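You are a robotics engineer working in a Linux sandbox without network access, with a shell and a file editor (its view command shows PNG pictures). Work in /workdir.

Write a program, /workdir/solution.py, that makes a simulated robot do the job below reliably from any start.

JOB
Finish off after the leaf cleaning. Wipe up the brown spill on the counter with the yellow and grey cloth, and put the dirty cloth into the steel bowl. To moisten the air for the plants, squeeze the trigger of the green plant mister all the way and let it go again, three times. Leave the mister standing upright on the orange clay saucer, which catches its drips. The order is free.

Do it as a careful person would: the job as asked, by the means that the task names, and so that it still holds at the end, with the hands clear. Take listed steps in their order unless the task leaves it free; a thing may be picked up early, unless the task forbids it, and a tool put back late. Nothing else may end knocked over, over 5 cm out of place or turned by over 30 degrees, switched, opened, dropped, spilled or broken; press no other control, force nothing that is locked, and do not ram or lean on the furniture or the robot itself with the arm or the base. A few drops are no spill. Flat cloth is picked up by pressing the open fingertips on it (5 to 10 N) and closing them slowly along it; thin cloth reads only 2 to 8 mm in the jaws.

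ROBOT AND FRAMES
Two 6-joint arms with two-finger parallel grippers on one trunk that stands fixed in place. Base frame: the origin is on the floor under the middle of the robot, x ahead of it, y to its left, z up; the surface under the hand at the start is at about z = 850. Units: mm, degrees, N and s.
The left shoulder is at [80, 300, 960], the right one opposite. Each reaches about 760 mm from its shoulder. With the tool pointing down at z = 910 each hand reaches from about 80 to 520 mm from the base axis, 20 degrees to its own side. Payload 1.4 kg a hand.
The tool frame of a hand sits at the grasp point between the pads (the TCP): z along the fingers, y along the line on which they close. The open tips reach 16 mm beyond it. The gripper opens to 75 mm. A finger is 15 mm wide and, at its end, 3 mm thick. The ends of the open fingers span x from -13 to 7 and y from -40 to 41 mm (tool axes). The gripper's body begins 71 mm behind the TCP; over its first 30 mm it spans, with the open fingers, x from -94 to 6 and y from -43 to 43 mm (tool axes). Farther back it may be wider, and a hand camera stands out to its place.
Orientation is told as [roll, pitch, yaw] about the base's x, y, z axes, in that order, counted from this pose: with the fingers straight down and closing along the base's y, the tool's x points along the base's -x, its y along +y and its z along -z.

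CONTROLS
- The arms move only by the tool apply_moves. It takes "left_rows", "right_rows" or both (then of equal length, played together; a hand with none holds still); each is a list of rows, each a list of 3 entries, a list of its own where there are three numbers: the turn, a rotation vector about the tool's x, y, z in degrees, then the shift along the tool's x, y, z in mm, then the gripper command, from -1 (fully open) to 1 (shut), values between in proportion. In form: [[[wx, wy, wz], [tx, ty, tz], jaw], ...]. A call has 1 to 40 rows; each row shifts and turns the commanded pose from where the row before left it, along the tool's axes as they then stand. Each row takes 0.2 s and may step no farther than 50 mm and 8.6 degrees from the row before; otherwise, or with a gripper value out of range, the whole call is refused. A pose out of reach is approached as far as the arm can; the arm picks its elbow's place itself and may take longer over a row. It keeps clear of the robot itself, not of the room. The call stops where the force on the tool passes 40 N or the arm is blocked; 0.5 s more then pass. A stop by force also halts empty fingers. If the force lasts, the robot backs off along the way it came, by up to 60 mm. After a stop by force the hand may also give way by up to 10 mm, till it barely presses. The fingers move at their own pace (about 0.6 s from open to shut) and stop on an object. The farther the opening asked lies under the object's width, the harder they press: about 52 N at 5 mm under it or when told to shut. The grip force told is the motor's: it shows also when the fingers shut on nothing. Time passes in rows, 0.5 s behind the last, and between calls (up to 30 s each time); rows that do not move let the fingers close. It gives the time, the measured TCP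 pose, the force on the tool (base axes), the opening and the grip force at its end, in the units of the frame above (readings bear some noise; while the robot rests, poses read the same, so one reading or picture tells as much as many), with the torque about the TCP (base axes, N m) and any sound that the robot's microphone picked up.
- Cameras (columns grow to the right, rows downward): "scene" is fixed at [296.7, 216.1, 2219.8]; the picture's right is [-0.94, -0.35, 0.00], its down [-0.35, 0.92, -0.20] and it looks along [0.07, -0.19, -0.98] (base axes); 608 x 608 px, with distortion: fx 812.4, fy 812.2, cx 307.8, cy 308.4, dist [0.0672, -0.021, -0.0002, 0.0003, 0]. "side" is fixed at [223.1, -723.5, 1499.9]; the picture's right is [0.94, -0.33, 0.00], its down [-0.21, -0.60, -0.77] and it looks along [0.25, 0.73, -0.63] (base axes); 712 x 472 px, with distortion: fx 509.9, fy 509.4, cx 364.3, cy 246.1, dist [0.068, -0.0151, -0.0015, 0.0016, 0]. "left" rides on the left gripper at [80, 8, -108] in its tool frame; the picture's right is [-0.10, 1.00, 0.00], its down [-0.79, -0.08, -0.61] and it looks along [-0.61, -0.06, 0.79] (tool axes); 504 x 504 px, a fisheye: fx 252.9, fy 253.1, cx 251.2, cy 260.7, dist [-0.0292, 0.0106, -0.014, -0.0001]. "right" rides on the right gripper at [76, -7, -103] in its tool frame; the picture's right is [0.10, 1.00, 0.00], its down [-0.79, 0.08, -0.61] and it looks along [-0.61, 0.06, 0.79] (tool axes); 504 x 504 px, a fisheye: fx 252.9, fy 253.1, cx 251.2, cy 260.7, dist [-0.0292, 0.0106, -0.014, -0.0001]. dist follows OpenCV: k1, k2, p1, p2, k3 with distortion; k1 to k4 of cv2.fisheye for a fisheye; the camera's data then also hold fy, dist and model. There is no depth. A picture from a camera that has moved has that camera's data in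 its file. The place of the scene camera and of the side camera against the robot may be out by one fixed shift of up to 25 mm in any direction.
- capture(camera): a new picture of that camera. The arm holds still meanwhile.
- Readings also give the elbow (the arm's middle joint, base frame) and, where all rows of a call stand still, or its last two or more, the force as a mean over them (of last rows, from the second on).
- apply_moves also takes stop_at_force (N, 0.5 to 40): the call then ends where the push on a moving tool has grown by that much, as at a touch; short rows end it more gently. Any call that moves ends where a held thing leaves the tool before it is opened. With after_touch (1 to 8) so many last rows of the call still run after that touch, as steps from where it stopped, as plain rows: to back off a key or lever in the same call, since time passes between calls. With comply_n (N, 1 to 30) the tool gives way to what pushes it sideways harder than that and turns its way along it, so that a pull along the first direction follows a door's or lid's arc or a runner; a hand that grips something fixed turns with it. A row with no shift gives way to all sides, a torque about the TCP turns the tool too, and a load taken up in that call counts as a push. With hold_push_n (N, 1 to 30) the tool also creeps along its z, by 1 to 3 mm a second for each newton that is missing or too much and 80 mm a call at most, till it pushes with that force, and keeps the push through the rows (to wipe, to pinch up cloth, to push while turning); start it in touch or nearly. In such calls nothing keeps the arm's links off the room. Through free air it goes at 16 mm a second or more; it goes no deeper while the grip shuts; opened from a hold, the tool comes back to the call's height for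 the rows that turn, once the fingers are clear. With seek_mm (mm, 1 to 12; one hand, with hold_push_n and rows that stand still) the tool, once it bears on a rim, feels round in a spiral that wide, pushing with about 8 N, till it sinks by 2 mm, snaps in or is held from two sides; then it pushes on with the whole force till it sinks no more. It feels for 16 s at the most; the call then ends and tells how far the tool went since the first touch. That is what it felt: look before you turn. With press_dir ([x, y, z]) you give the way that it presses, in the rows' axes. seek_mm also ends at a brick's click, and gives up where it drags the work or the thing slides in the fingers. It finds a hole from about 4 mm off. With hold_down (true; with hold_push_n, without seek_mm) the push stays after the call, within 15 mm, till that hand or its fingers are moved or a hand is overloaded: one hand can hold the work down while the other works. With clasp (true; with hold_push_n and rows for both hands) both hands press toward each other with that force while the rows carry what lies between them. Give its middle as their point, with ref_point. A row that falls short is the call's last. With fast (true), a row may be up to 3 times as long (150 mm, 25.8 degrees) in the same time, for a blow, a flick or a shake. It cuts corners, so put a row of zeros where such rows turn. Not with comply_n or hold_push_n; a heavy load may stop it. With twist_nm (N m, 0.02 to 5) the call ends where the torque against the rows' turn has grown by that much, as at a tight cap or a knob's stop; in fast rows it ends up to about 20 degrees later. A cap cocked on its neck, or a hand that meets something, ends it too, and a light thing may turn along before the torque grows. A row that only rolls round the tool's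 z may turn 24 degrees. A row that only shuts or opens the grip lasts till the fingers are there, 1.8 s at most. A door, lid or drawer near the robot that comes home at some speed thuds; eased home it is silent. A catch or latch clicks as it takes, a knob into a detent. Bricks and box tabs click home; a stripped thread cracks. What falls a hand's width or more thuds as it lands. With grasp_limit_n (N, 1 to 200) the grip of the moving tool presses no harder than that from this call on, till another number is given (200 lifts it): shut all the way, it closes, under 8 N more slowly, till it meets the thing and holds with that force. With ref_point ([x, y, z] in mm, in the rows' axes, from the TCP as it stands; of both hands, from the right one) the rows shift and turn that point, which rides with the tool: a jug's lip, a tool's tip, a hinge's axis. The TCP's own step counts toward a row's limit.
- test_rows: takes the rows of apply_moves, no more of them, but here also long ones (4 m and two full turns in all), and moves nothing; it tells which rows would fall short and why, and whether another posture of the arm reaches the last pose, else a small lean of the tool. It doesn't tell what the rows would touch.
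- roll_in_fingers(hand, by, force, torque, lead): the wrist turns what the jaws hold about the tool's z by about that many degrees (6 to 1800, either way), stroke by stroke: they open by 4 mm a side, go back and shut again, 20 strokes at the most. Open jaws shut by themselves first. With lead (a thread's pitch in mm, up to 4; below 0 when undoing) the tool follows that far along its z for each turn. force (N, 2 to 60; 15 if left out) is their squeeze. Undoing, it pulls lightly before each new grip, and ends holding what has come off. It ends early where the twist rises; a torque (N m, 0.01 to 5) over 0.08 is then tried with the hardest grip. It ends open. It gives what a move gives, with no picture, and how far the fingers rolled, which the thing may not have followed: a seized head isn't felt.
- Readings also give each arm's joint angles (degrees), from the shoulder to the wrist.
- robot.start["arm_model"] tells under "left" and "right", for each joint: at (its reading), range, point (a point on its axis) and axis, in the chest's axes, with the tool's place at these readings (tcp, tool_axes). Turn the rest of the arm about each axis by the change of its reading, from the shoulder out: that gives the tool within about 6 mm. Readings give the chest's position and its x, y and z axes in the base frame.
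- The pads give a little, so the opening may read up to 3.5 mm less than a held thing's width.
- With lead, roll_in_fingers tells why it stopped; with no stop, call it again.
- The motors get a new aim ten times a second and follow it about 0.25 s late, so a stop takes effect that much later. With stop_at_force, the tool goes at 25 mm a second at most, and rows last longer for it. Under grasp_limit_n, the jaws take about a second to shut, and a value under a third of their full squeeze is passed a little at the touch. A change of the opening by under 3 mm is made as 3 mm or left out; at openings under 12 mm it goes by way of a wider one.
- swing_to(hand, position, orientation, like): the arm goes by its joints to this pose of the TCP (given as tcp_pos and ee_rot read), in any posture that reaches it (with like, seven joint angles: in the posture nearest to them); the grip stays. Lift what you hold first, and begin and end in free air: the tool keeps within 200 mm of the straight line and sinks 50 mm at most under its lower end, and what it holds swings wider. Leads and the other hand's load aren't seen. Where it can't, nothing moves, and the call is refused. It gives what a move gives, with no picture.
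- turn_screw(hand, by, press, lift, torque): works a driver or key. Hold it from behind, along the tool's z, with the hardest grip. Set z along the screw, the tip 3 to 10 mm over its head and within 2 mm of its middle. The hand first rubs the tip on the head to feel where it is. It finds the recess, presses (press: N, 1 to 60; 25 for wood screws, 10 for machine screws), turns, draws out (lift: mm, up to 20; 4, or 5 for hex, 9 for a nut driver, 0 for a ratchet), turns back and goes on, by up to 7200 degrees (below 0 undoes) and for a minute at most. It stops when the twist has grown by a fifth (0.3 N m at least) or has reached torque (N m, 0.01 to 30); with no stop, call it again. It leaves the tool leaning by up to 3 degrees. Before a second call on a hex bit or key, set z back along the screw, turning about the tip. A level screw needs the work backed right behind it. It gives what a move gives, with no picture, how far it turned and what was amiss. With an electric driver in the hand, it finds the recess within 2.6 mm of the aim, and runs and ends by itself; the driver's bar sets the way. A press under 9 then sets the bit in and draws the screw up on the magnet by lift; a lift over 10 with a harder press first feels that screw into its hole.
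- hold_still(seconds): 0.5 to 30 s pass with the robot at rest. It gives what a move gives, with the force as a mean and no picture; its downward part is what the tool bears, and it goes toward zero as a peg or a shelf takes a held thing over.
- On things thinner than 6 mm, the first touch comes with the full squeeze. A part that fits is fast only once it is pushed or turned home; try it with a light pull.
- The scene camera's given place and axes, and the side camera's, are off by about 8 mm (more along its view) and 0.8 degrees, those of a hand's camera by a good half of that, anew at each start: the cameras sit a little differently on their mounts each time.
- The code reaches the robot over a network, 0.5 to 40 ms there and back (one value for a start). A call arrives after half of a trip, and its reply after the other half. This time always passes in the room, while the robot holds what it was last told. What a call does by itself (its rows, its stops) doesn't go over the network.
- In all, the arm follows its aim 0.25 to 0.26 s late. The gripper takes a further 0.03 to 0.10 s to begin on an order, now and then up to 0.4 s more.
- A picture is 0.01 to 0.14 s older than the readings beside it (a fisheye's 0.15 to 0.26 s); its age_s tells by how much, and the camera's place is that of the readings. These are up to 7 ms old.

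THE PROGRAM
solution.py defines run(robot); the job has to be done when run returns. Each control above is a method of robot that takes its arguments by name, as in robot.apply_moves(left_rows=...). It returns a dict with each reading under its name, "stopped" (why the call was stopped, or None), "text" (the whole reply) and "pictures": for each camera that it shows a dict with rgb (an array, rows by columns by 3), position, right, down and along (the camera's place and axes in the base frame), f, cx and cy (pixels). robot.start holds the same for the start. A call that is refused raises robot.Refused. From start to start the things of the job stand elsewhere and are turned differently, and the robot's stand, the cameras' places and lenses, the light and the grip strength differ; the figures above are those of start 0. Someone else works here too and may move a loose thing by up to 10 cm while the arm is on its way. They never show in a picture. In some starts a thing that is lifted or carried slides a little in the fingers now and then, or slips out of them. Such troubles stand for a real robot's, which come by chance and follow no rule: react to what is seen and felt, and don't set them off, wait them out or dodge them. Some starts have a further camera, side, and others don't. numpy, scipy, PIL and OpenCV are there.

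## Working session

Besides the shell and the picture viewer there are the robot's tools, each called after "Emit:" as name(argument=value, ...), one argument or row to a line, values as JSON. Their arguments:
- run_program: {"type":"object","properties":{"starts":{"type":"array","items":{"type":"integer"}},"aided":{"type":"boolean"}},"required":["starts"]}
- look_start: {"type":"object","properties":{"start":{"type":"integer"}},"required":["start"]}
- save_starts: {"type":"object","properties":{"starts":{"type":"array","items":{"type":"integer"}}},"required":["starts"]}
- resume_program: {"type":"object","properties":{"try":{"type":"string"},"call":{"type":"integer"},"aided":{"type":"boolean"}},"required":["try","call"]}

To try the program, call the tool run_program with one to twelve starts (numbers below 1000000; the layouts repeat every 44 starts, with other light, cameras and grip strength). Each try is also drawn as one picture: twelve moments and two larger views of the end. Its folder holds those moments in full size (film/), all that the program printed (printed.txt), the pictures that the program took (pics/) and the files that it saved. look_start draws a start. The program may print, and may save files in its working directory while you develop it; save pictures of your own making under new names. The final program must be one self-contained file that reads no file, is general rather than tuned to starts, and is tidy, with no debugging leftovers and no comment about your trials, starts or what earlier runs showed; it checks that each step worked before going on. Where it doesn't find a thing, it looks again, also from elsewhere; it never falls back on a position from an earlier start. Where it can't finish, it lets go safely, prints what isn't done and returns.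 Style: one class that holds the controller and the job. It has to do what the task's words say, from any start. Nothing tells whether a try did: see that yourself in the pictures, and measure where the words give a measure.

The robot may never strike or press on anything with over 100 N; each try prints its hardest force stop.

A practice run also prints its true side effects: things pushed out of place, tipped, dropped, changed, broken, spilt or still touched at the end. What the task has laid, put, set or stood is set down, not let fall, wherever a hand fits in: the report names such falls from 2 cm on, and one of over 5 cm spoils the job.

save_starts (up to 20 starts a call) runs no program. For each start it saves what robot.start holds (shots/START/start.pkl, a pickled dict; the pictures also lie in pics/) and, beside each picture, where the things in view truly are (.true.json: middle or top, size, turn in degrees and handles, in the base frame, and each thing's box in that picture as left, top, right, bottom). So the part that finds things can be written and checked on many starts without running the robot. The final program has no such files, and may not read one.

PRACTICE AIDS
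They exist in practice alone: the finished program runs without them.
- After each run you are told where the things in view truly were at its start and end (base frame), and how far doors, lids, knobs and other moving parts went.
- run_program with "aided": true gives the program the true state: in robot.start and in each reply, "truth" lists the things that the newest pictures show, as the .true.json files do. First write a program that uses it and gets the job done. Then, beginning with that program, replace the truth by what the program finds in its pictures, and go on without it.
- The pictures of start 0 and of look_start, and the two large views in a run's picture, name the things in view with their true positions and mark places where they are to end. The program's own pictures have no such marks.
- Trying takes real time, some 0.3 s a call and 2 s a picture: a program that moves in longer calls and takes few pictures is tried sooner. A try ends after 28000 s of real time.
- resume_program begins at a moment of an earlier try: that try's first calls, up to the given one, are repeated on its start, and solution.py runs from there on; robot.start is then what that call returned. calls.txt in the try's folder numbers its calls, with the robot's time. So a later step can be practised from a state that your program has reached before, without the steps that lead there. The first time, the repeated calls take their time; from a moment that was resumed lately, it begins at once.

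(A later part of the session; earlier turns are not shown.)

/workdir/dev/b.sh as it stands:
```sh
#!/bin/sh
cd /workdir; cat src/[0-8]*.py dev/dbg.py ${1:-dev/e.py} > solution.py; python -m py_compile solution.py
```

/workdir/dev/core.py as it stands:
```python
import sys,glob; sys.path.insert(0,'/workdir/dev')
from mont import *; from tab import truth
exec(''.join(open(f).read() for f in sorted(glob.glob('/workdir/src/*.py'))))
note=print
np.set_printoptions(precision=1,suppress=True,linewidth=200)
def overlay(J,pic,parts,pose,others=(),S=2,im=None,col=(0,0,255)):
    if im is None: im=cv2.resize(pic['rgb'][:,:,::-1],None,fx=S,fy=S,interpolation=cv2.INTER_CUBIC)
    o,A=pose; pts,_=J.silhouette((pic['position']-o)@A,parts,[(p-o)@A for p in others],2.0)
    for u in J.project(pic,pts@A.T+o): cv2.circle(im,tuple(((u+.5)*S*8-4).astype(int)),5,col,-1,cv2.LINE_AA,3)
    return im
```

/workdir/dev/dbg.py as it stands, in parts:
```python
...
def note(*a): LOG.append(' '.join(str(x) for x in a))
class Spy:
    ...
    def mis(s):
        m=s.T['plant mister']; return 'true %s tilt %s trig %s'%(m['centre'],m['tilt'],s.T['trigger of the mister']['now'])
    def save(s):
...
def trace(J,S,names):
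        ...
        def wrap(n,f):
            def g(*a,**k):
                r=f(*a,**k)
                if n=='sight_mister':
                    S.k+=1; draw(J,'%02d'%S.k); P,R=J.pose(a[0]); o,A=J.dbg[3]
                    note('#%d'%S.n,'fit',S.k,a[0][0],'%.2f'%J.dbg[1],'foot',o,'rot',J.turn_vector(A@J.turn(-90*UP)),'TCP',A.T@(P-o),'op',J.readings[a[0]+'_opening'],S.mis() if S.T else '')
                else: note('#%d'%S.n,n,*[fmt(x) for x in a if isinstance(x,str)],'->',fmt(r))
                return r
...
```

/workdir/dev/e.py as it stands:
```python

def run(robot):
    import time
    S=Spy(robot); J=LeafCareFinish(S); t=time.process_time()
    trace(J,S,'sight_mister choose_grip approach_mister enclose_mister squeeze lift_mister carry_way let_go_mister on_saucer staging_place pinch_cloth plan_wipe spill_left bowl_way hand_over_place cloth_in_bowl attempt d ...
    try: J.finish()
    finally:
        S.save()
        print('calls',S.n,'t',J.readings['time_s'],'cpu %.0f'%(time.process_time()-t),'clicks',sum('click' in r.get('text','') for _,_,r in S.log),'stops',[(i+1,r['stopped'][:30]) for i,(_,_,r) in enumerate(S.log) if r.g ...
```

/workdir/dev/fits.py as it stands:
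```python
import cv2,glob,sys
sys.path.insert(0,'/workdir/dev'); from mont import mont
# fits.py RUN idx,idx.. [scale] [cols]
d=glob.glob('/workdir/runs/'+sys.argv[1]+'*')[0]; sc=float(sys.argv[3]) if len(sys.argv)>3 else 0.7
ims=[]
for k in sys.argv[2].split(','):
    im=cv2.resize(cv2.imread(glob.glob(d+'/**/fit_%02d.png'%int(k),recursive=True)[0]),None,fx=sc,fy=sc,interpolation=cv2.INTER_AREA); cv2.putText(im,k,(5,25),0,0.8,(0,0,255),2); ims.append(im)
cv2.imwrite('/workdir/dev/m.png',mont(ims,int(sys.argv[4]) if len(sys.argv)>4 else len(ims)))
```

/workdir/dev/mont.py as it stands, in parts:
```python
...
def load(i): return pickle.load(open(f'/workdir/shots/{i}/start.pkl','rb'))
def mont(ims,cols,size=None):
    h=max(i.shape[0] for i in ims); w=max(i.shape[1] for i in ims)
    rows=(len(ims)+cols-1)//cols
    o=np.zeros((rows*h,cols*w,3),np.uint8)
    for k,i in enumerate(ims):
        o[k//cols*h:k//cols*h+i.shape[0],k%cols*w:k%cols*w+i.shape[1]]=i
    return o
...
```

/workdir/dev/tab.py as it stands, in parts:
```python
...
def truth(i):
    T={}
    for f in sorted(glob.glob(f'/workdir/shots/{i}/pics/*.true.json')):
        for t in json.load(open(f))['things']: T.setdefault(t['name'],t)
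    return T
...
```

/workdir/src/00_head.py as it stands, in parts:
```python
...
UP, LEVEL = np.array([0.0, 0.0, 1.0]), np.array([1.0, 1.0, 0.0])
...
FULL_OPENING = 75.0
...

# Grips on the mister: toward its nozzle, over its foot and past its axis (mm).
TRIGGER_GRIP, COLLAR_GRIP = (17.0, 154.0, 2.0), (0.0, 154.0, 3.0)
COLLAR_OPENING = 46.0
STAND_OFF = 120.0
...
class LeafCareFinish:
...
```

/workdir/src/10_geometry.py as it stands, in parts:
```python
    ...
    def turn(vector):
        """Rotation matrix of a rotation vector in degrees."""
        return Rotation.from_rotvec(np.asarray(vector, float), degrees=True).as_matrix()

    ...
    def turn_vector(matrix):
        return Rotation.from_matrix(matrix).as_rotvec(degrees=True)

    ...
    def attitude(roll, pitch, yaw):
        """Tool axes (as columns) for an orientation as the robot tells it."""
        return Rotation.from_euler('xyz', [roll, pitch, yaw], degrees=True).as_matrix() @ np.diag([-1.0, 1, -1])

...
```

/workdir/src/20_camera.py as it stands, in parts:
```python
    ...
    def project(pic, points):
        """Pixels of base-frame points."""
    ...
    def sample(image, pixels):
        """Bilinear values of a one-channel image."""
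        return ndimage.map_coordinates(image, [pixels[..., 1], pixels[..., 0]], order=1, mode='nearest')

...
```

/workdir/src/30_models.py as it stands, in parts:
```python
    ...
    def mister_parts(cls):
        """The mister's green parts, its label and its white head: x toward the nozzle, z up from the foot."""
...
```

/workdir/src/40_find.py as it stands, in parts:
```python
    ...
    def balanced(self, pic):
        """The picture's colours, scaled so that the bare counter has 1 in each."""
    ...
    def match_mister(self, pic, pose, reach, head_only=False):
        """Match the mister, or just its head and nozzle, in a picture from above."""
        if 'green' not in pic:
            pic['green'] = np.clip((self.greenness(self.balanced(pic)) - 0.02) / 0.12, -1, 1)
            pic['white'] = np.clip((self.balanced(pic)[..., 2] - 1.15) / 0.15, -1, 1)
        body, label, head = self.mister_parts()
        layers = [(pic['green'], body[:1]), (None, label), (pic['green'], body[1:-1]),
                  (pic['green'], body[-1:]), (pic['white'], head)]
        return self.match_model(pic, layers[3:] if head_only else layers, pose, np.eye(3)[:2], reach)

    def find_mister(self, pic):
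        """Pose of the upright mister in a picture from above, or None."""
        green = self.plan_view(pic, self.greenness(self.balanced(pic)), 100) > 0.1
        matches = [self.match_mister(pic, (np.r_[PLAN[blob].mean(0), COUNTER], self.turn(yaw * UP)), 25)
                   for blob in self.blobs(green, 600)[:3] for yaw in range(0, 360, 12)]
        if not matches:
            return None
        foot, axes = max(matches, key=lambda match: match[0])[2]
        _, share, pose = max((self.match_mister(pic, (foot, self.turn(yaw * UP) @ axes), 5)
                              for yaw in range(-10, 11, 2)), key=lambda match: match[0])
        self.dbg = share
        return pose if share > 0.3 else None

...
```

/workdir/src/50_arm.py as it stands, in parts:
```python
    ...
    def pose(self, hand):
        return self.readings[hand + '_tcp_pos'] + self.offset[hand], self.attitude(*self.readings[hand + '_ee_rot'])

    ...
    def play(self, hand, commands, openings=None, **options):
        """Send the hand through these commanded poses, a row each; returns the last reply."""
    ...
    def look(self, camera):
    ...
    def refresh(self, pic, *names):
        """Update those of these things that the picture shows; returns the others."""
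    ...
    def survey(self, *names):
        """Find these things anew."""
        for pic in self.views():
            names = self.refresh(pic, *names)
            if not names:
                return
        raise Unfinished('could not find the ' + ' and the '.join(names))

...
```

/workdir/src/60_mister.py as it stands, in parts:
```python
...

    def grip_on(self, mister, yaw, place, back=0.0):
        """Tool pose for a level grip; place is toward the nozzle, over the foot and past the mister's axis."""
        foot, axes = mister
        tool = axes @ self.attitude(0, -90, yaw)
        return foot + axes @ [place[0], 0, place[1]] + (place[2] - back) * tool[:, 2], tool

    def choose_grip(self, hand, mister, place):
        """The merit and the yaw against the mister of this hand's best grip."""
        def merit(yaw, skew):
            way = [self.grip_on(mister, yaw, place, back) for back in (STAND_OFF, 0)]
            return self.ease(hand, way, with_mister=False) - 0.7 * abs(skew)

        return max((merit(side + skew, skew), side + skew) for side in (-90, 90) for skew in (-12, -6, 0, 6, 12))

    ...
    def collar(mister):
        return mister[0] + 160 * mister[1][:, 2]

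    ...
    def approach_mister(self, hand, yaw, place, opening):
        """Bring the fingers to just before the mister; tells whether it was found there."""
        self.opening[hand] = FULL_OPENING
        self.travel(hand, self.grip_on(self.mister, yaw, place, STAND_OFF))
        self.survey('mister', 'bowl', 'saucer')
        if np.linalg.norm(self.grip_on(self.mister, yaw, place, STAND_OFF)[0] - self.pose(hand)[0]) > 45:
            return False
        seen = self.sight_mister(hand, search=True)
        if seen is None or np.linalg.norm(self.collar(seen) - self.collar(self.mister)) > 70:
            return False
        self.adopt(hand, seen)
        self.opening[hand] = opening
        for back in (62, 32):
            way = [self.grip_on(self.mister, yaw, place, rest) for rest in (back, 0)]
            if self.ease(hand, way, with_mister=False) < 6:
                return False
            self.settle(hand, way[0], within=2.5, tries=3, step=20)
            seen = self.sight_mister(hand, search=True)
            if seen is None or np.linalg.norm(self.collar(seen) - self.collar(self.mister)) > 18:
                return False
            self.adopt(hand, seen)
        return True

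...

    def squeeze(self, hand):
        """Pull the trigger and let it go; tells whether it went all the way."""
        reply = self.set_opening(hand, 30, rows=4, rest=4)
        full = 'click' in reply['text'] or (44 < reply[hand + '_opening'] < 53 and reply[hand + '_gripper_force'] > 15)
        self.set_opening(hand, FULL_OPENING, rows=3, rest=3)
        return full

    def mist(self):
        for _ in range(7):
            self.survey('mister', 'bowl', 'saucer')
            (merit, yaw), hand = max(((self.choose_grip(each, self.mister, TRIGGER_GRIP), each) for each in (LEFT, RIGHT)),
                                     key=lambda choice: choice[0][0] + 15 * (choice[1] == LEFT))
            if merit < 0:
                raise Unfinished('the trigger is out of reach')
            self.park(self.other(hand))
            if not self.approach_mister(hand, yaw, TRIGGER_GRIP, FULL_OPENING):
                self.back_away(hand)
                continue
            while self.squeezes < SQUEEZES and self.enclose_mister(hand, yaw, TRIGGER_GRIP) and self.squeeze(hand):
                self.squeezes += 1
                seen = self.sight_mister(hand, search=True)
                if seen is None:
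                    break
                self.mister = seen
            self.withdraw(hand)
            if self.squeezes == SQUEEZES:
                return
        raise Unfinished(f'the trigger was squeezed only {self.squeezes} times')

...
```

View /workdir/runs/013_start35/film.png

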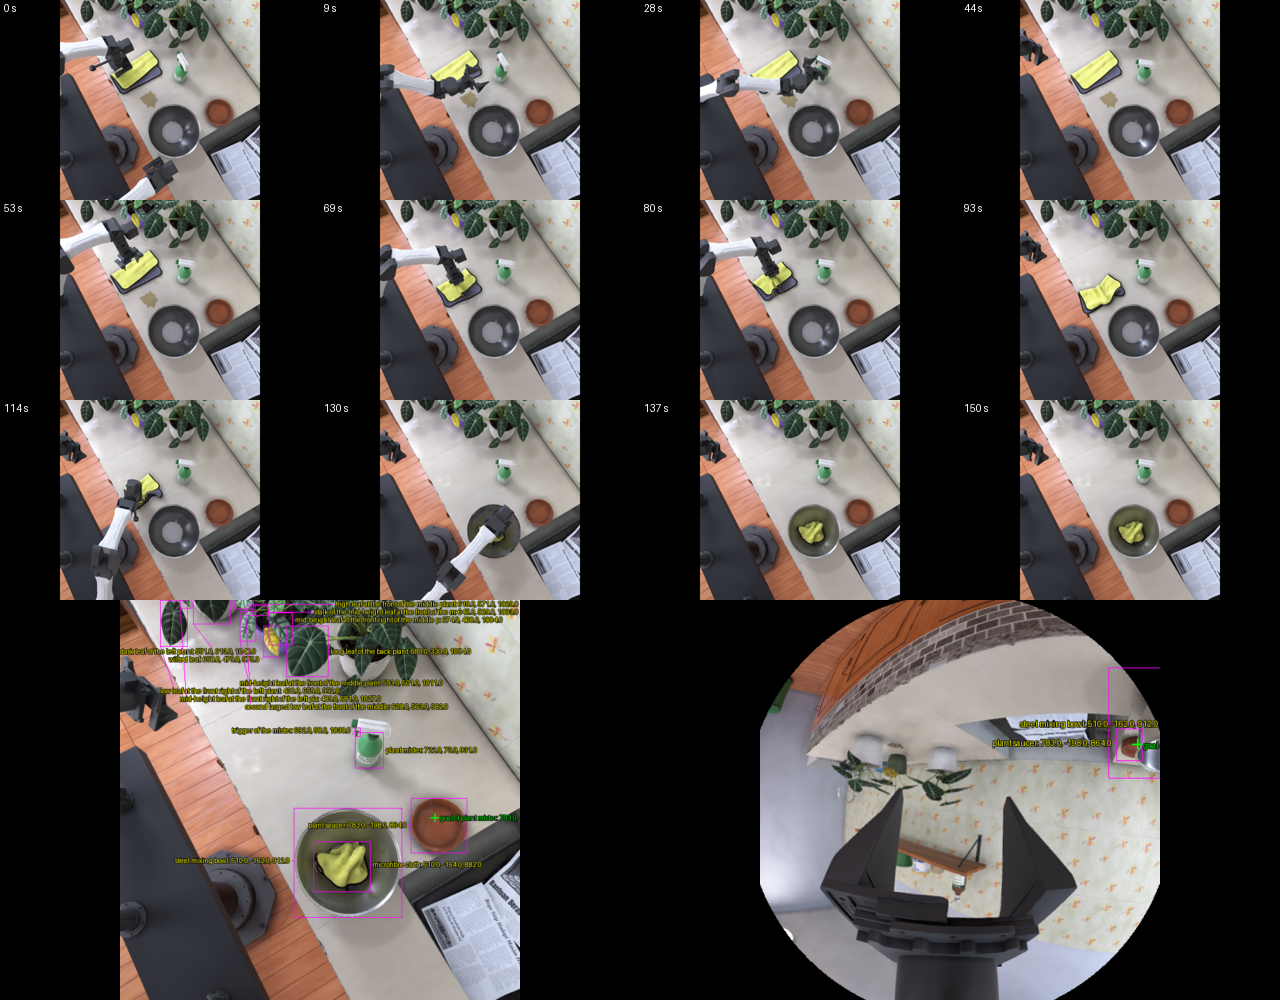

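```bash
cd /workdir && grep ' fit ' runs/013_start1/notes.txt | cut -c1-200; python dev/fits.py 013_start35 4,6,8 1.0
```

```text
#7 fit 1 l 0.97 foot [661.1  29.6 858.7] rot [-2.7 -1.8  0.2] TCP [ 33.1  92.8 150.4] op 74.9 true [660.0, 40.0, 931.0] tilt 0 trig -0.0
#9 fit 2 l 0.97 foot [692.6  46.1 851.2] rot [-2.7 -1.8 -1.3] TCP [ 13.5  66.5 154.4] op 74.9 true [660.0, 40.0, 931.0] tilt 0 trig -0.0
#11 fit 3 l 1.00 foot [684.7  44.6 848.6] rot [-2.4 -1.8 -2.2] TCP [ 16.8  28.6 156.8] op 74.9 true [660.0, 40.0, 931.0] tilt 0 trig -0.0
#16 fit 4 l 0.93 foot [685.9  43.1 852. ] rot [-2.7 -2.6  0.6] TCP [ 17.5  -5.5 150.5] op 74.9 true [661.0, 38.0, 931.0] tilt 0 trig -0.0
#19 fit 5 l 0.95 foot [686.7  53.7 851.6] rot [-2.4 -2.2  0.7] TCP [  8.6  -4.3 149.6] op 74.9 true [662.0, 48.0, 931.0] tilt 0 trig -0.0
#22 fit 6 l 0.94 foot [686.2  51.9 852.6] rot [-2.7 -2.5  2.3] TCP [ 18.9  -4.1 150.8] op 74.9 true [662.0, 47.0, 931.0] tilt 0 trig -0.0
#25 fit 7 l 0.94 foot [686.6  61.5 851.8] rot [-2.7 -2.7  3.5] TCP [ 11.   -3.9 150. ] op 74.9 true [661.0, 57.0, 931.0] tilt 0 trig -0.0
#28 fit 8 l 0.94 foot [685.9  61.2 852.1] rot [-2.6 -2.4  4.1] TCP [ 19.   -2.2 151.8] op 74.9 true [661.0, 57.0, 931.0] tilt 0 trig -0.0
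#31 fit 9 l 0.39 foot [708.2  60.6 881.9] rot [-4.4  1.   4.2] TCP [ 18.9  28.6 123.6] op 74.9 true [661.0, 64.0, 932.0] tilt 2 trig -0.0
#37 fit 10 r 0.96 foot [689.6  77.5 837.7] rot [ 0.  -0.7 11.5] TCP [  6.2 125.3 168.4] op 74.9 true [659.0, 66.0, 931.0] tilt 0 trig -0.0
#39 fit 11 r 1.00 foot [684.7  75.9 851.3] rot [-0.  -0.4 10.8] TCP [  1.6  64.2 154. ] op 46.1 true [659.0, 66.0, 931.0] tilt 0 trig -0.0
#42 fit 12 r 0.97 foot [678.3  75.7 851.5] rot [ 0.1 -0.3 11. ] TCP [  2.3  26.9 153.8] op 46.1 true [659.0, 66.0, 931.0] tilt 0 trig -0.0
#46 fit 13 r 1.00 foot [680.8  75.8 851.1] rot [ 0.2 -0.1 12.7] TCP [  2.8  -2.2 151.1] op 46.1 true [660.0, 65.0, 931.0] tilt 0 trig -0.0
#49 fit 14 r 1.00 foot [679.2  75.4 852.8] rot [ 0.3 -0.1 11.6] TCP [  1.3  -4.7 146.7] op 46.1 true [661.0, 64.0, 931.0] tilt 0 trig -0.0
#52 fit 15 r 0.95 foot [680.5  76.5 852.6] rot [ 0.5 -0.6 14.8] TCP [ -0.9  -3.  150.2] op 46.1 true [661.0, 63.0, 931.0] tilt 0 trig -0.0
#55 fit 16 r 1.00 foot [682.2  73.5 852.9] rot [ 0.3 -0.5 17.5] TCP [  2.3  -1.5 152.4] op 46.1 true [661.0, 63.0, 931.0] tilt 0 trig -0.0
#57 fit 17 r 1.00 foot [681.8  73.5 852.9] rot [-0.4 -0.3 19.1] TCP [ -0.1  -1.8 152.5] op 28.5 true [661.0, 63.0, 931.0] tilt 1 trig -0.0
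#62 fit 18 r 1.00 foot [681.1  74.8 894.5] rot [-0.5 -0.1 20.3] TCP [ -0.1  -1.4 152.4] op 28.5 true [661.0, 63.0, 972.0] tilt 1 trig -0.0
#68 fit 19 r 0.98 foot [ 804.  -126.7  895. ] rot [-0.5 -0.3 17.6] TCP [ -0.1  -1.5 152.4] op 28.5 true [785.0, -137.0, 973.0] tilt 1 trig -0.0
```

View /workdir/dev/m.png

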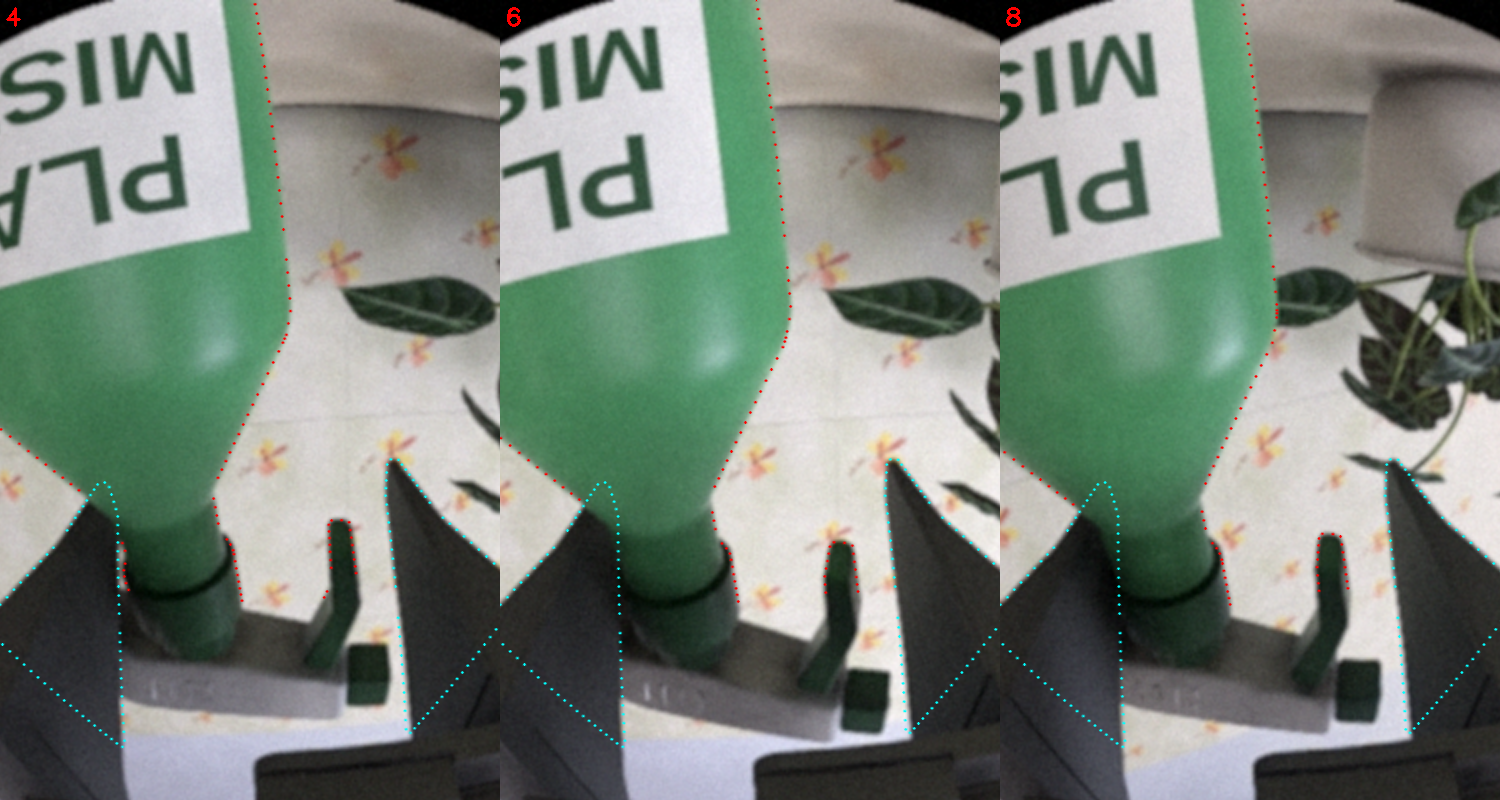

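```bash
cd /workdir && ls runs/013_start35/pics | tail -12 | tr '\n' ' '; cat runs/013_start35/pics/000_scene.json | head -c 600; echo; sed -n 90,101p runs/013_start35/calls.txt | cut -c1-100; cat dev/mont.py
```

```text
106_side.json 106_side.png 107_scene.json 107_scene.png 108_scene.json 108_scene.png 109_side.json 109_side.png 111_scene.json 111_scene.png 112_scene.json 112_scene.png {"position": [423.6, -197.9, 1943.4], "right": [0.863, -0.5052, 0.0], "down": [-0.4943, -0.8444, -0.2064], "along": [0.1043, 0.1781, -0.9785], "f": 584.9, "cx": 307.8, "cy": 308.4, "fy": 584.8, "dist": [0.0672, -0.021, -0.0002, 0.0003, 0], "model": "radial", "age_s": 0.06}
90 136.1 s capture
91 136.4 s capture
92 136.6 s capture
93 136.9 s capture
94 137.2 s capture
95 137.3 s capture
96 143.1 s apply_moves
97 143.2 s capture
98 143.4 s capture
99 145.1 s apply_moves
100 148.5 s apply_moves
101 149.8 s apply_moves
import pickle,sys,numpy as np,cv2
def load(i): return pickle.load(open(f'/workdir/shots/{i}/start.pkl','rb'))
def mont(ims,cols,size=None):
    h=max(i.shape[0] for i in ims); w=max(i.shape[1] for i in ims)
    rows=(len(ims)+cols-1)//cols
    o=np.zeros((rows*h,cols*w,3),np.uint8)
    for k,i in enumerate(ims):
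        o[k//cols*h:k//cols*h+i.shape[0],k%cols*w:k%cols*w+i.shape[1]]=i
    return o
if __name__=='__main__':
    cam=sys.argv[1]; a,b=int(sys.argv[2]),int(sys.argv[3])
    ims=[]
    for i in range(a,b):
        s=load(i)
        if cam in s['pictures']:
            im=s['pictures'][cam]['rgb'][:,:,::-1].copy()
            cv2.putText(im,str(i),(5,25),0,0.9,(0,0,255),2)
            ims.append(im)
    cv2.imwrite('/workdir/dev/m.png',mont(ims,int(sys.argv[4]) if len(sys.argv)>4 else 3))
```

```bash
cd /workdir && cat >> dev/core.py <<'EOF'
import json
def rpic(run,name):
    f=glob.glob('/workdir/runs/%s*/pics/%s.png'%(run,name))[0]
    p=json.load(open(f[:-4]+'.json')); p['rgb']=cv2.imread(f)[:,:,::-1].copy(); p['position']=np.array(p['position']); return p
EOF
cat > dev/t.py <<'EOF'
exec(open('/workdir/dev/core.py').read())
J=LeafCareFinish.__new__(LeafCareFinish)
fs=sorted(glob.glob('/workdir/runs/013_start35/pics/*scene.png'))
ims=[]
for f in fs[-14:]:
    p=rpic('013_start35',f.split('/')[-1][:-4]); m=J.find_mister(p)
    print(f[-13:],m and (m[0],J.turn_vector(m[1])[2].round()),'%.2f'%J.dbg)
    if m and len(ims)<14:
        u=J.project(p,m[0]+[0,0,120]).astype(int); S=5
        im=overlay(J,p,sum(J.mister_parts(),[]),m,S=S)
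        ims.append(im[(u[1]-45)*S:(u[1]+45)*S,(u[0]-35)*S:(u[0]+35)*S])
cv2.imwrite('dev/m.png',mont(ims[-4:],4))
EOF
python dev/t.py
```

```text
064_scene.png (array([723.6,  61. , 850. ]), np.float64(140.0)) 0.61
067_scene.png (array([723.5,  60.7, 850. ]), np.float64(140.0)) 0.54
069_scene.png (array([723.6,  60.7, 850. ]), np.float64(140.0)) 0.54
073_scene.png (array([723.5,  60.7, 850. ]), np.float64(140.0)) 0.56
082_scene.png (array([723.4,  60.7, 850. ]), np.float64(140.0)) 0.44
085_scene.png (array([723.5,  60.3, 850. ]), np.float64(140.0)) 0.41
094_scene.png (array([723.2,  60.4, 850. ]), np.float64(140.0)) 0.32
096_scene.png None 0.28
104_scene.png None 0.29
105_scene.png None 0.29
107_scene.png None 0.29
108_scene.png None 0.29
111_scene.png (array([723.8,  60.7, 850. ]), np.float64(140.0)) 0.56
112_scene.png (array([723.7,  60.5, 850. ]), np.float64(140.0)) 0.56
```

View /workdir/dev/m.png

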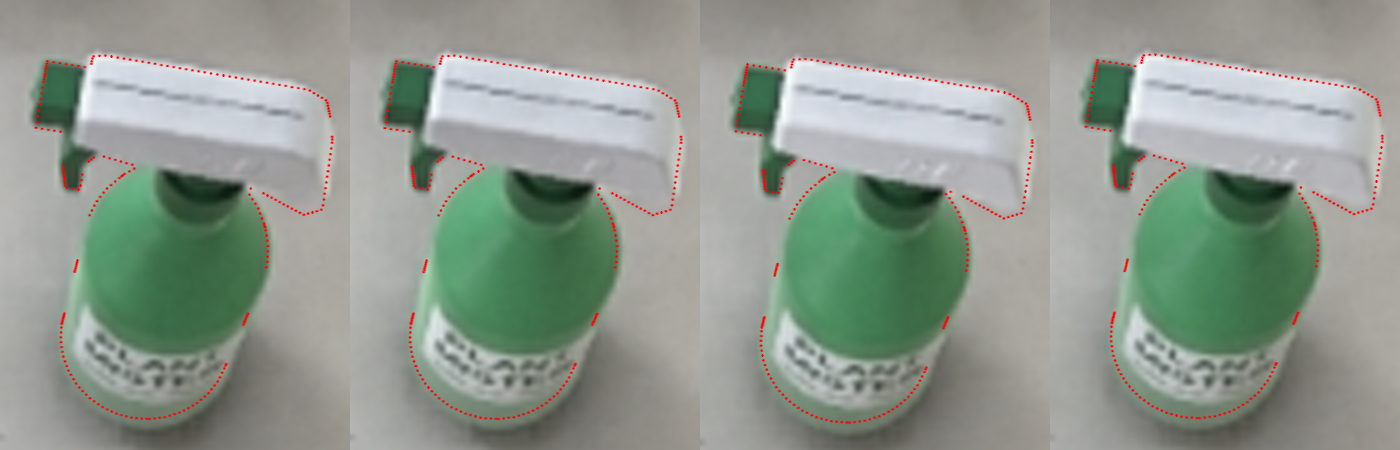

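```bash
cd /workdir && cat > dev/t.py <<'EOF'
exec(open('/workdir/dev/core.py').read())
J=LeafCareFinish.__new__(LeafCareFinish)
np.set_printoptions(precision=2)
def show(p,m,tag):
    b=J.balanced(p); lev=(cv2.GaussianBlur(p['rgb'].astype(np.float32),(0,0),0.7)/np.maximum(b,1e-3))[300,300]
    top=J.project(p,np.array([[x,0,222] for x in range(-20,36,4)])@m[1].T+m[0])
    ring=J.project(p,np.array([[75*np.cos(a),75*np.sin(a),215] for a in np.arange(0,6.28,.2)])@m[1].T+m[0])
    T=np.array([np.median(J.sample(b[...,k],top)) for k in range(3)]); R=np.array([np.median(J.sample(b[...,k],ring)) for k in range(3)])
    print(tag,lev.round(),'top',T,'ring',R,'ratio %.2f'%(T[2]/R[2]),'%.2f'%J.dbg)
m=None
for n in ('064','094','096','108','111'):
    p=rpic('013_start35',n+'_scene'); m=J.find_mister(p) or m; show(p,m,n)
for i in range(0,44,2):
    p=load(i)['pictures']['scene']; m=J.find_mister(p); show(p,m,i)
EOF
python dev/t.py
```

```text
064 [166. 164. 160.] top [1.16 1.21 1.3 ] ring [0.95 0.96 0.93] ratio 1.40 0.61
094 [176. 175. 171.] top [1.1  1.15 1.22] ring [0.92 0.92 0.89] ratio 1.37 0.32
096 [183. 182. 179.] top [1.08 1.12 1.18] ring [0.88 0.89 0.85] ratio 1.39 0.28
108 [184. 182. 180.] top [1.08 1.12 1.18] ring [0.88 0.88 0.85] ratio 1.39 0.29
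111 [169. 167. 163.] top [1.14 1.19 1.27] ring [0.94 0.95 0.92] ratio 1.38 0.56
0 [152. 152. 152.] top [1.14 1.2  1.31] ring [1.04 1.05 1.03] ratio 1.27 0.76
2 [168. 167. 159.] top [1.14 1.19 1.29] ring [0.89 0.89 0.83] ratio 1.56 0.70
4 [164. 159. 153.] top [1.14 1.19 1.3 ] ring [1.01 1.01 0.97] ratio 1.34 0.80
6 [157. 152. 150.] top [1.12 1.18 1.28] ring [0.92 0.95 0.94] ratio 1.36 0.62
8 [169. 162. 154.] top [1.12 1.18 1.28] ring [1.01 1.01 1.  ] ratio 1.28 0.70
10 [163. 151. 143.] top [1.14 1.2  1.29] ring [0.94 0.95 0.95] ratio 1.36 0.60
12 [154. 148. 140.] top [1.12 1.17 1.26] ring [0.9  0.91 0.87] ratio 1.45 0.68
14 [158. 161. 153.] top [1.16 1.21 1.31] ring [0.98 1.   1.  ] ratio 1.31 0.68
16 [177. 176. 170.] top [1.09 1.14 1.24] ring [0.88 0.9  0.86] ratio 1.44 0.56
18 [154. 151. 148.] top [1.1  1.16 1.25] ring [0.92 0.9  0.88] ratio 1.43 0.68
20 [176. 170. 167.] top [1.22 1.27 1.36] ring [1.03 1.02 0.98] ratio 1.39 0.75
22 [164. 165. 160.] top [1.21 1.27 1.38] ring [1.01 1.   0.97] ratio 1.42 0.81
24 [147. 148. 145.] top [1.22 1.28 1.39] ring [0.99 0.99 0.95] ratio 1.46 0.77
26 [173. 168. 163.] top [1.17 1.22 1.33] ring [0.93 0.96 0.91] ratio 1.46 0.72
28 [191. 190. 183.] top [1.1  1.14 1.24] ring [0.9  0.93 0.89] ratio 1.39 0.70
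30 [192. 190. 183.] top [1.12 1.15 1.23] ring [1.02 1.03 1.01] ratio 1.22 0.76
32 [186. 176. 167.] top [1.15 1.2  1.3 ] ring [1.02 1.02 1.  ] ratio 1.30 0.63
34 [137. 139. 138.] top [1.15 1.2  1.3 ] ring [0.95 0.96 0.9 ] ratio 1.44 0.69
36 [168. 165. 157.] top [1.2  1.25 1.34] ring [1.02 1.02 0.97] ratio 1.39 0.73
38 [190. 178. 169.] top [1.21 1.26 1.35] ring [1.   0.99 0.95] ratio 1.42 0.74
40 [206. 206. 203.] top [1.19 1.2  1.23] ring [0.96 0.98 0.99] ratio 1.25 0.47
42 [157. 164. 172.] top [1.09 1.15 1.24] ring [1.01 1.   0.98] ratio 1.26 0.71
```

```bash
cd /workdir && python - <<'EOF'
p='src/40_find.py'; s=open(p).read()
old=s[s.index("            pic['white'] = np.clip("):s.index("        body, label, head = self.mister_parts()\n        layers = [(pic['green']")]
s=s.replace(old,"""            blue = self.balanced(pic)[..., 2]
            around = cv2.medianBlur((100 * np.where(blue < 0.7, 0.95, np.minimum(blue, 2))).astype(np.uint8), 61) / 100
            pic['white'] = np.clip((blue / around - 1.1) / 0.1, -1, 1).astype(np.float32)
""")
open(p,'w').write(s)
EOF
cat > dev/t.py <<'EOF'
exec(open('/workdir/dev/core.py').read())
J=LeafCareFinish.__new__(LeafCareFinish)
def show(p,T):
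    m=J.find_mister(p)
    if m is None: return 'None %.2f'%J.dbg
    h=J.match_mister(p,m,12,head_only=True)
    return '%s %4d %.2f head %.2f %s'%(m[0][:2]-T[:2],J.turn_vector(m[1])[2].round(),J.dbg,h[1],(h[2][0]-m[0])[:2])
for n in ('064_scene','096_scene','108_scene','106_side','109_side'): print(n,show(rpic('013_start35',n),[722,74]))
for i in range(0,44,1):
    s=load(i)['pictures']; T=truth(i)['plant mister']['centre']; print(i,show(s['scene'],T),'|',show(s['side'],T))
EOF
python dev/t.py
```

```text
064_scene [  1.6 -13. ]  140 0.76 head 0.79 [1.  1.6]
096_scene [  1.3 -13.5]  140 0.58 head 0.45 [1.  1.6]
108_scene [  1.2 -13.4]  140 0.60 head 0.48 [1.  1.6]
106_side [18.8 21.3]  136 0.50 head -0.00 [2.4 2.4]
109_side [18.8 21.4]  136 0.50 head -0.00 [2.4 2.4]
0 [20.3 -7.6]   90 0.79 head 0.80 [0. 0.] | [15.7 26.5]   88 0.69 head 0.46 [1.8 3.8]
1 [21.8 11.3]   90 0.77 head 0.77 [0.  1.7] | [  6.5 -10.3]   88 0.70 head 0.42 [-2.  -7.6]
2 [16.9  4. ]   88 0.77 head 0.78 [0. 0.] | [ 0.9 56.9]  -86 0.61 head 0.64 [-2.9 38. ]
3 [-6.   2.7]   90 0.64 head 0.59 [0. 0.] | [ 9.8 45.9]   88 0.70 head 0.56 [1.5 5.8]
4 [10.2  0.3]   88 0.83 head 0.85 [0. 0.] | [11.7 10.7]   88 0.75 head 0.67 [1.4 1.7]
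5 [32.7  5.5]   90 0.78 head 0.79 [-1.6 -1.6] | [-7.6 56.1]   92 0.56 head 0.17 [-4.  14.8]
6 [14.5 -7.1]   90 0.69 head 0.70 [-1.4  1.1] | [11.   5.3]   88 0.73 head 0.63 [0.2 3.5]
7 [ -9.8 -11.3]   90 0.78 head 0.77 [0. 0.] | [ 7.9 14.3]   90 0.69 head 0.52 [1.3 1.9]
8 [ 5.9 -8.7]   90 0.72 head 0.69 [-0.   1.8] | [15.8 13.9]   88 0.70 head 0.57 [3.2 1.3]
9 [27.3  0.2]   90 0.68 head 0.64 [-1.1  1.2] | [11.7 35.2]   88 0.73 head 0.56 [-0.1  5.7]
10 [11.5  8.1]   90 0.68 head 0.64 [2.6 1.4] | [-3.5 -8.2]   90 0.76 head 0.57 [ 0.4 -6.4]
11 [19.6 -8.6]   90 0.78 head 0.78 [0. 0.] | [11.5  6. ]   90 0.75 head 0.67 [1.4 1.5]
12 [20.7 11.8]   92 0.78 head 0.79 [0. 0.] | [  8.3 -11.4]   90 0.79 head 0.66 [0. 0.]
13 [ 3.5 -0.9]   90 0.74 head 0.75 [0.2 2.4] | [  0.5 -16.6]   90 0.72 head 0.45 [ 1.3 -9.8]
14 [-7.6  2.9]   90 0.71 head 0.68 [0. 0.] | [2.  0.8]   90 0.70 head 0.58 [0. 0.]
15 [ 7.1 13.4]   92 0.76 head 0.79 [-1.6 -1.7] | [ -7.6 -42.2]   88 0.69 head 0.26 [-1.3 -5. ]
16 [22.   1.3]   90 0.62 head 0.56 [-0.9  2.3] | [17.7 33.5]   86 0.63 head 0.42 [1.7 4.9]
17 [ 4.1 -3. ]   92 0.72 head 0.69 [1.7 1. ] | [ 1.7 -9.5]   88 0.68 head 0.57 [-1.6  1.5]
18 [21.1  5.6]   90 0.77 head 0.80 [1.2 1.4] | [  8.1 -14.4]   90 0.76 head 0.41 [ 1.1 -5.3]
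19 [16.6 -1.3]   90 0.67 head 0.65 [0. 0.] | [8.3 6.4]   88 0.67 head 0.57 [-0.1  3.6]
20 [ 11.5 -10.3]   88 0.77 head 0.76 [0.1 1.7] | [ 5.3 14.7]   88 0.76 head 0.63 [0.1 2.9]
21 [-7.1 12.8]   90 0.75 head 0.74 [0. 0.] | [18.1 32.2]   86 0.70 head 0.55 [1.9 2.9]
22 [29.  -0.2]   86 0.83 head 0.83 [0. 0.] | [ 4.9 18.3]   88 0.73 head 0.59 [0. 0.]
23 [14.6 22.1]   88 0.70 head 0.64 [0. 0.] | [  9.1 -21.9]   90 0.81 head 0.72 [-0.3 -1.9]
24 [12.4 17.5]   88 0.79 head 0.79 [0.1 1.6] | [38.3 32.2]   84 0.70 head 0.54 [0. 0.]
25 [-8.3 27.5]   90 0.74 head 0.71 [1.7 0.8] | [ 6.4 29. ]   88 0.71 head 0.60 [2.  2.7]
26 [-3.6  4.3]   90 0.79 head 0.80 [1.5 0.6] | [ 92.5 408.4]  154 0.39 head 0.00 [ 0.8 17.2]
27 [15.5 -8.4]   90 0.76 head 0.78 [0. 0.] | [20. 18.]   88 0.78 head 0.77 [2.2 2.6]
28 [ 15.3 -19.5]   88 0.75 head 0.76 [1.1 1.3] | [ 9.8 40.7]   92 0.73 head 0.71 [ 0.7 13.9]
29 [ 3. -1.]   88 0.75 head 0.74 [0. 0.] | [-4.9 20.3]   90 0.69 head 0.61 [1.5 2.4]
30 [ 18.6 -13.9]   90 0.79 head 0.78 [0. 0.] | [36.5 -3. ]   88 0.52 head 0.76 [ 0.8 -5. ]
31 [-11.    1.1]   90 0.77 head 0.79 [0. 0.] | [-19.7 -37. ]   88 0.81 head 0.64 [-0.1 -2.3]
32 [15.8  5.5]   92 0.67 head 0.64 [ 1.9 -0. ] | [19.4 31.2]   90 0.67 head 0.45 [1.3 3.2]
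33 [-13.1   0.8]   88 0.81 head 0.80 [0. 0.] | [10.5 12.9]   88 0.64 head 0.60 [1.4 2.4]
34 [31.8 -6. ]   90 0.73 head 0.77 [0.3 2.3] | [20.2  6.2]   86 0.67 head 0.56 [0. 0.]
35 [  2.2 -11.7]   90 0.66 head 0.63 [1.  1.6] | [19.9 25.6]   86 0.76 head 0.67 [2.4 2.4]
36 [34.6 14.9]   90 0.75 head 0.74 [0. 0.] | [ 0.5 16.1]   88 0.79 head 0.85 [0.5 4.6]
37 [-4.8  6.4]   90 0.74 head 0.69 [0. 0.] | [ 4.1 22.7]   90 0.57 head 0.61 [-0.8  4.4]
38 [19.1  8.7]   88 0.77 head 0.78 [0. 0.] | [ 5.2 16.9]   88 0.73 head 0.72 [0.3 2.7]
39 [13.7 15.1]   92 0.65 head 0.67 [2.7 1.9] | [23.4 21.1]   90 0.71 head 0.53 [2. 3.]
40 [9.5 1.7]   90 0.62 head 0.57 [0.5 2. ] | [18.8 -5.1]   90 0.80 head 0.74 [0. 0.]
41 [-6.8 -2.7]   88 0.79 head 0.79 [ 1.8 -0.2] | [20.4 34. ]   90 0.69 head 0.57 [0. 0.]
42 [ 26.7 -11.6]   90 0.75 head 0.79 [0.2 3. ] | [26.5 37.6]   90 0.74 head 0.64 [0.7 4.3]
43 [-9.5  2.7]   88 0.77 head 0.77 [0. 0.] | [-1.9 15.2]   88 0.72 head 0.55 [1.  2.2]
```

```bash
cd /workdir && python - <<'EOF'
def sub(p,a,b,n=1):
    s=open(p).read(); assert s.count(a)>=1,(p,a); open(p,'w').write(s.replace(a,b) if n==0 else s.replace(a,b,n))
sub('src/40_find.py','share > 0.3 else','share > 0.4 else')
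sub('src/00_head.py',"""# Grips on the mister: toward its nozzle, over its foot and past its axis (mm).
TRIGGER_GRIP, COLLAR_GRIP = (17.0, 154.0, 2.0), (0.0, 154.0, 3.0)
""","""# Grips on the mister: where a point between the fingers' sloping upper edges comes to lie, toward the
# nozzle and over the foot (mm), and how far the fingers point upward to keep that edge off the head (degrees).
EDGE_POINT = np.array([-19.5, 0.0, -2.0])
TRIGGER_GRIP, COLLAR_GRIP = (16.0, 171.0, 15.0), (0.0, 168.0, 0.0)
""")
p='src/60_mister.py'
s=open(p).read()
a=s.index("    def grip_on"); b=s.index("    def choose_grip")
s=s[:a]+'''    def grip_on(self, mister, yaw, place, back=0.0):
        """Tool pose for a grip from the side at this yaw against the mister, or that far before it."""
        foot, axes = mister
        forward, height, rise = place
        tool = axes @ self.attitude(0, -90 - rise, yaw)
        return foot + axes @ ([forward, 0, height] - self.turn(yaw * UP) @ [back, 0, 0]) - tool @ EDGE_POINT, tool

'''+s[b:]
a=s.index("    def squeeze"); b=s.index("    def mist(")
s=s[:a]+'''    def squeeze(self, hand):
        """Pull the trigger and let it go; tells whether it went all the way."""
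        position, axes = self.command[hand]
        # The hand follows the trigger, so that the bottle stays where it stands.
        commands = [(position - 7 * share * self.mister[1][:, 0], axes) for share in np.linspace(0, 1, 5)]
        openings = np.linspace(FULL_OPENING, 30, 5)
        shut, back = [1, 2, 3, 4, 4, 4, 4, 4], [3, 2, 1, 0, 0, 0, 0]
        reply = self.play(hand, [commands[i] for i in shut], openings[shut])
        note('   squeezed', reply[hand + '_opening'], reply[hand + '_gripper_force'])
        self.play(hand, [commands[i] for i in back], openings[back])
        return 'click' in reply['text'] or (44 < reply[hand + '_opening'] < 53 and reply[hand + '_gripper_force'] > 15)

'''+s[b:]
open(p,'w').write(s)
sub(p,"""        self.survey('mister', 'bowl', 'saucer')
        if np.linalg.norm(self.grip_on(self.mister, yaw, place, STAND_OFF)[0] - self.pose(hand)[0]) > 45:
            return False
""","""        before = self.mister
        self.refresh(self.look('scene'), 'mister', 'bowl', 'saucer')
        if np.linalg.norm(self.collar(self.mister) - self.collar(before)) > 15:
            return False
        self.mister = before
""")
sub('dev/e.py','choose_grip ','')
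sub('dev/e.py',' drag','')
sub('dev/dbg.py',"'TCP',A.T@(P-o)","'edge',A.T@(P+R@EDGE_POINT-o)")
sub('dev/dbg.py',"return 'true %s tilt %s trig %s'%(m['centre'],m['tilt'],","return 'true %s yaw %s tilt %s trig %s'%(m['centre'],m['yaw'],m['tilt'],")
EOF
dev/b.sh
```

```text
(no output)
```

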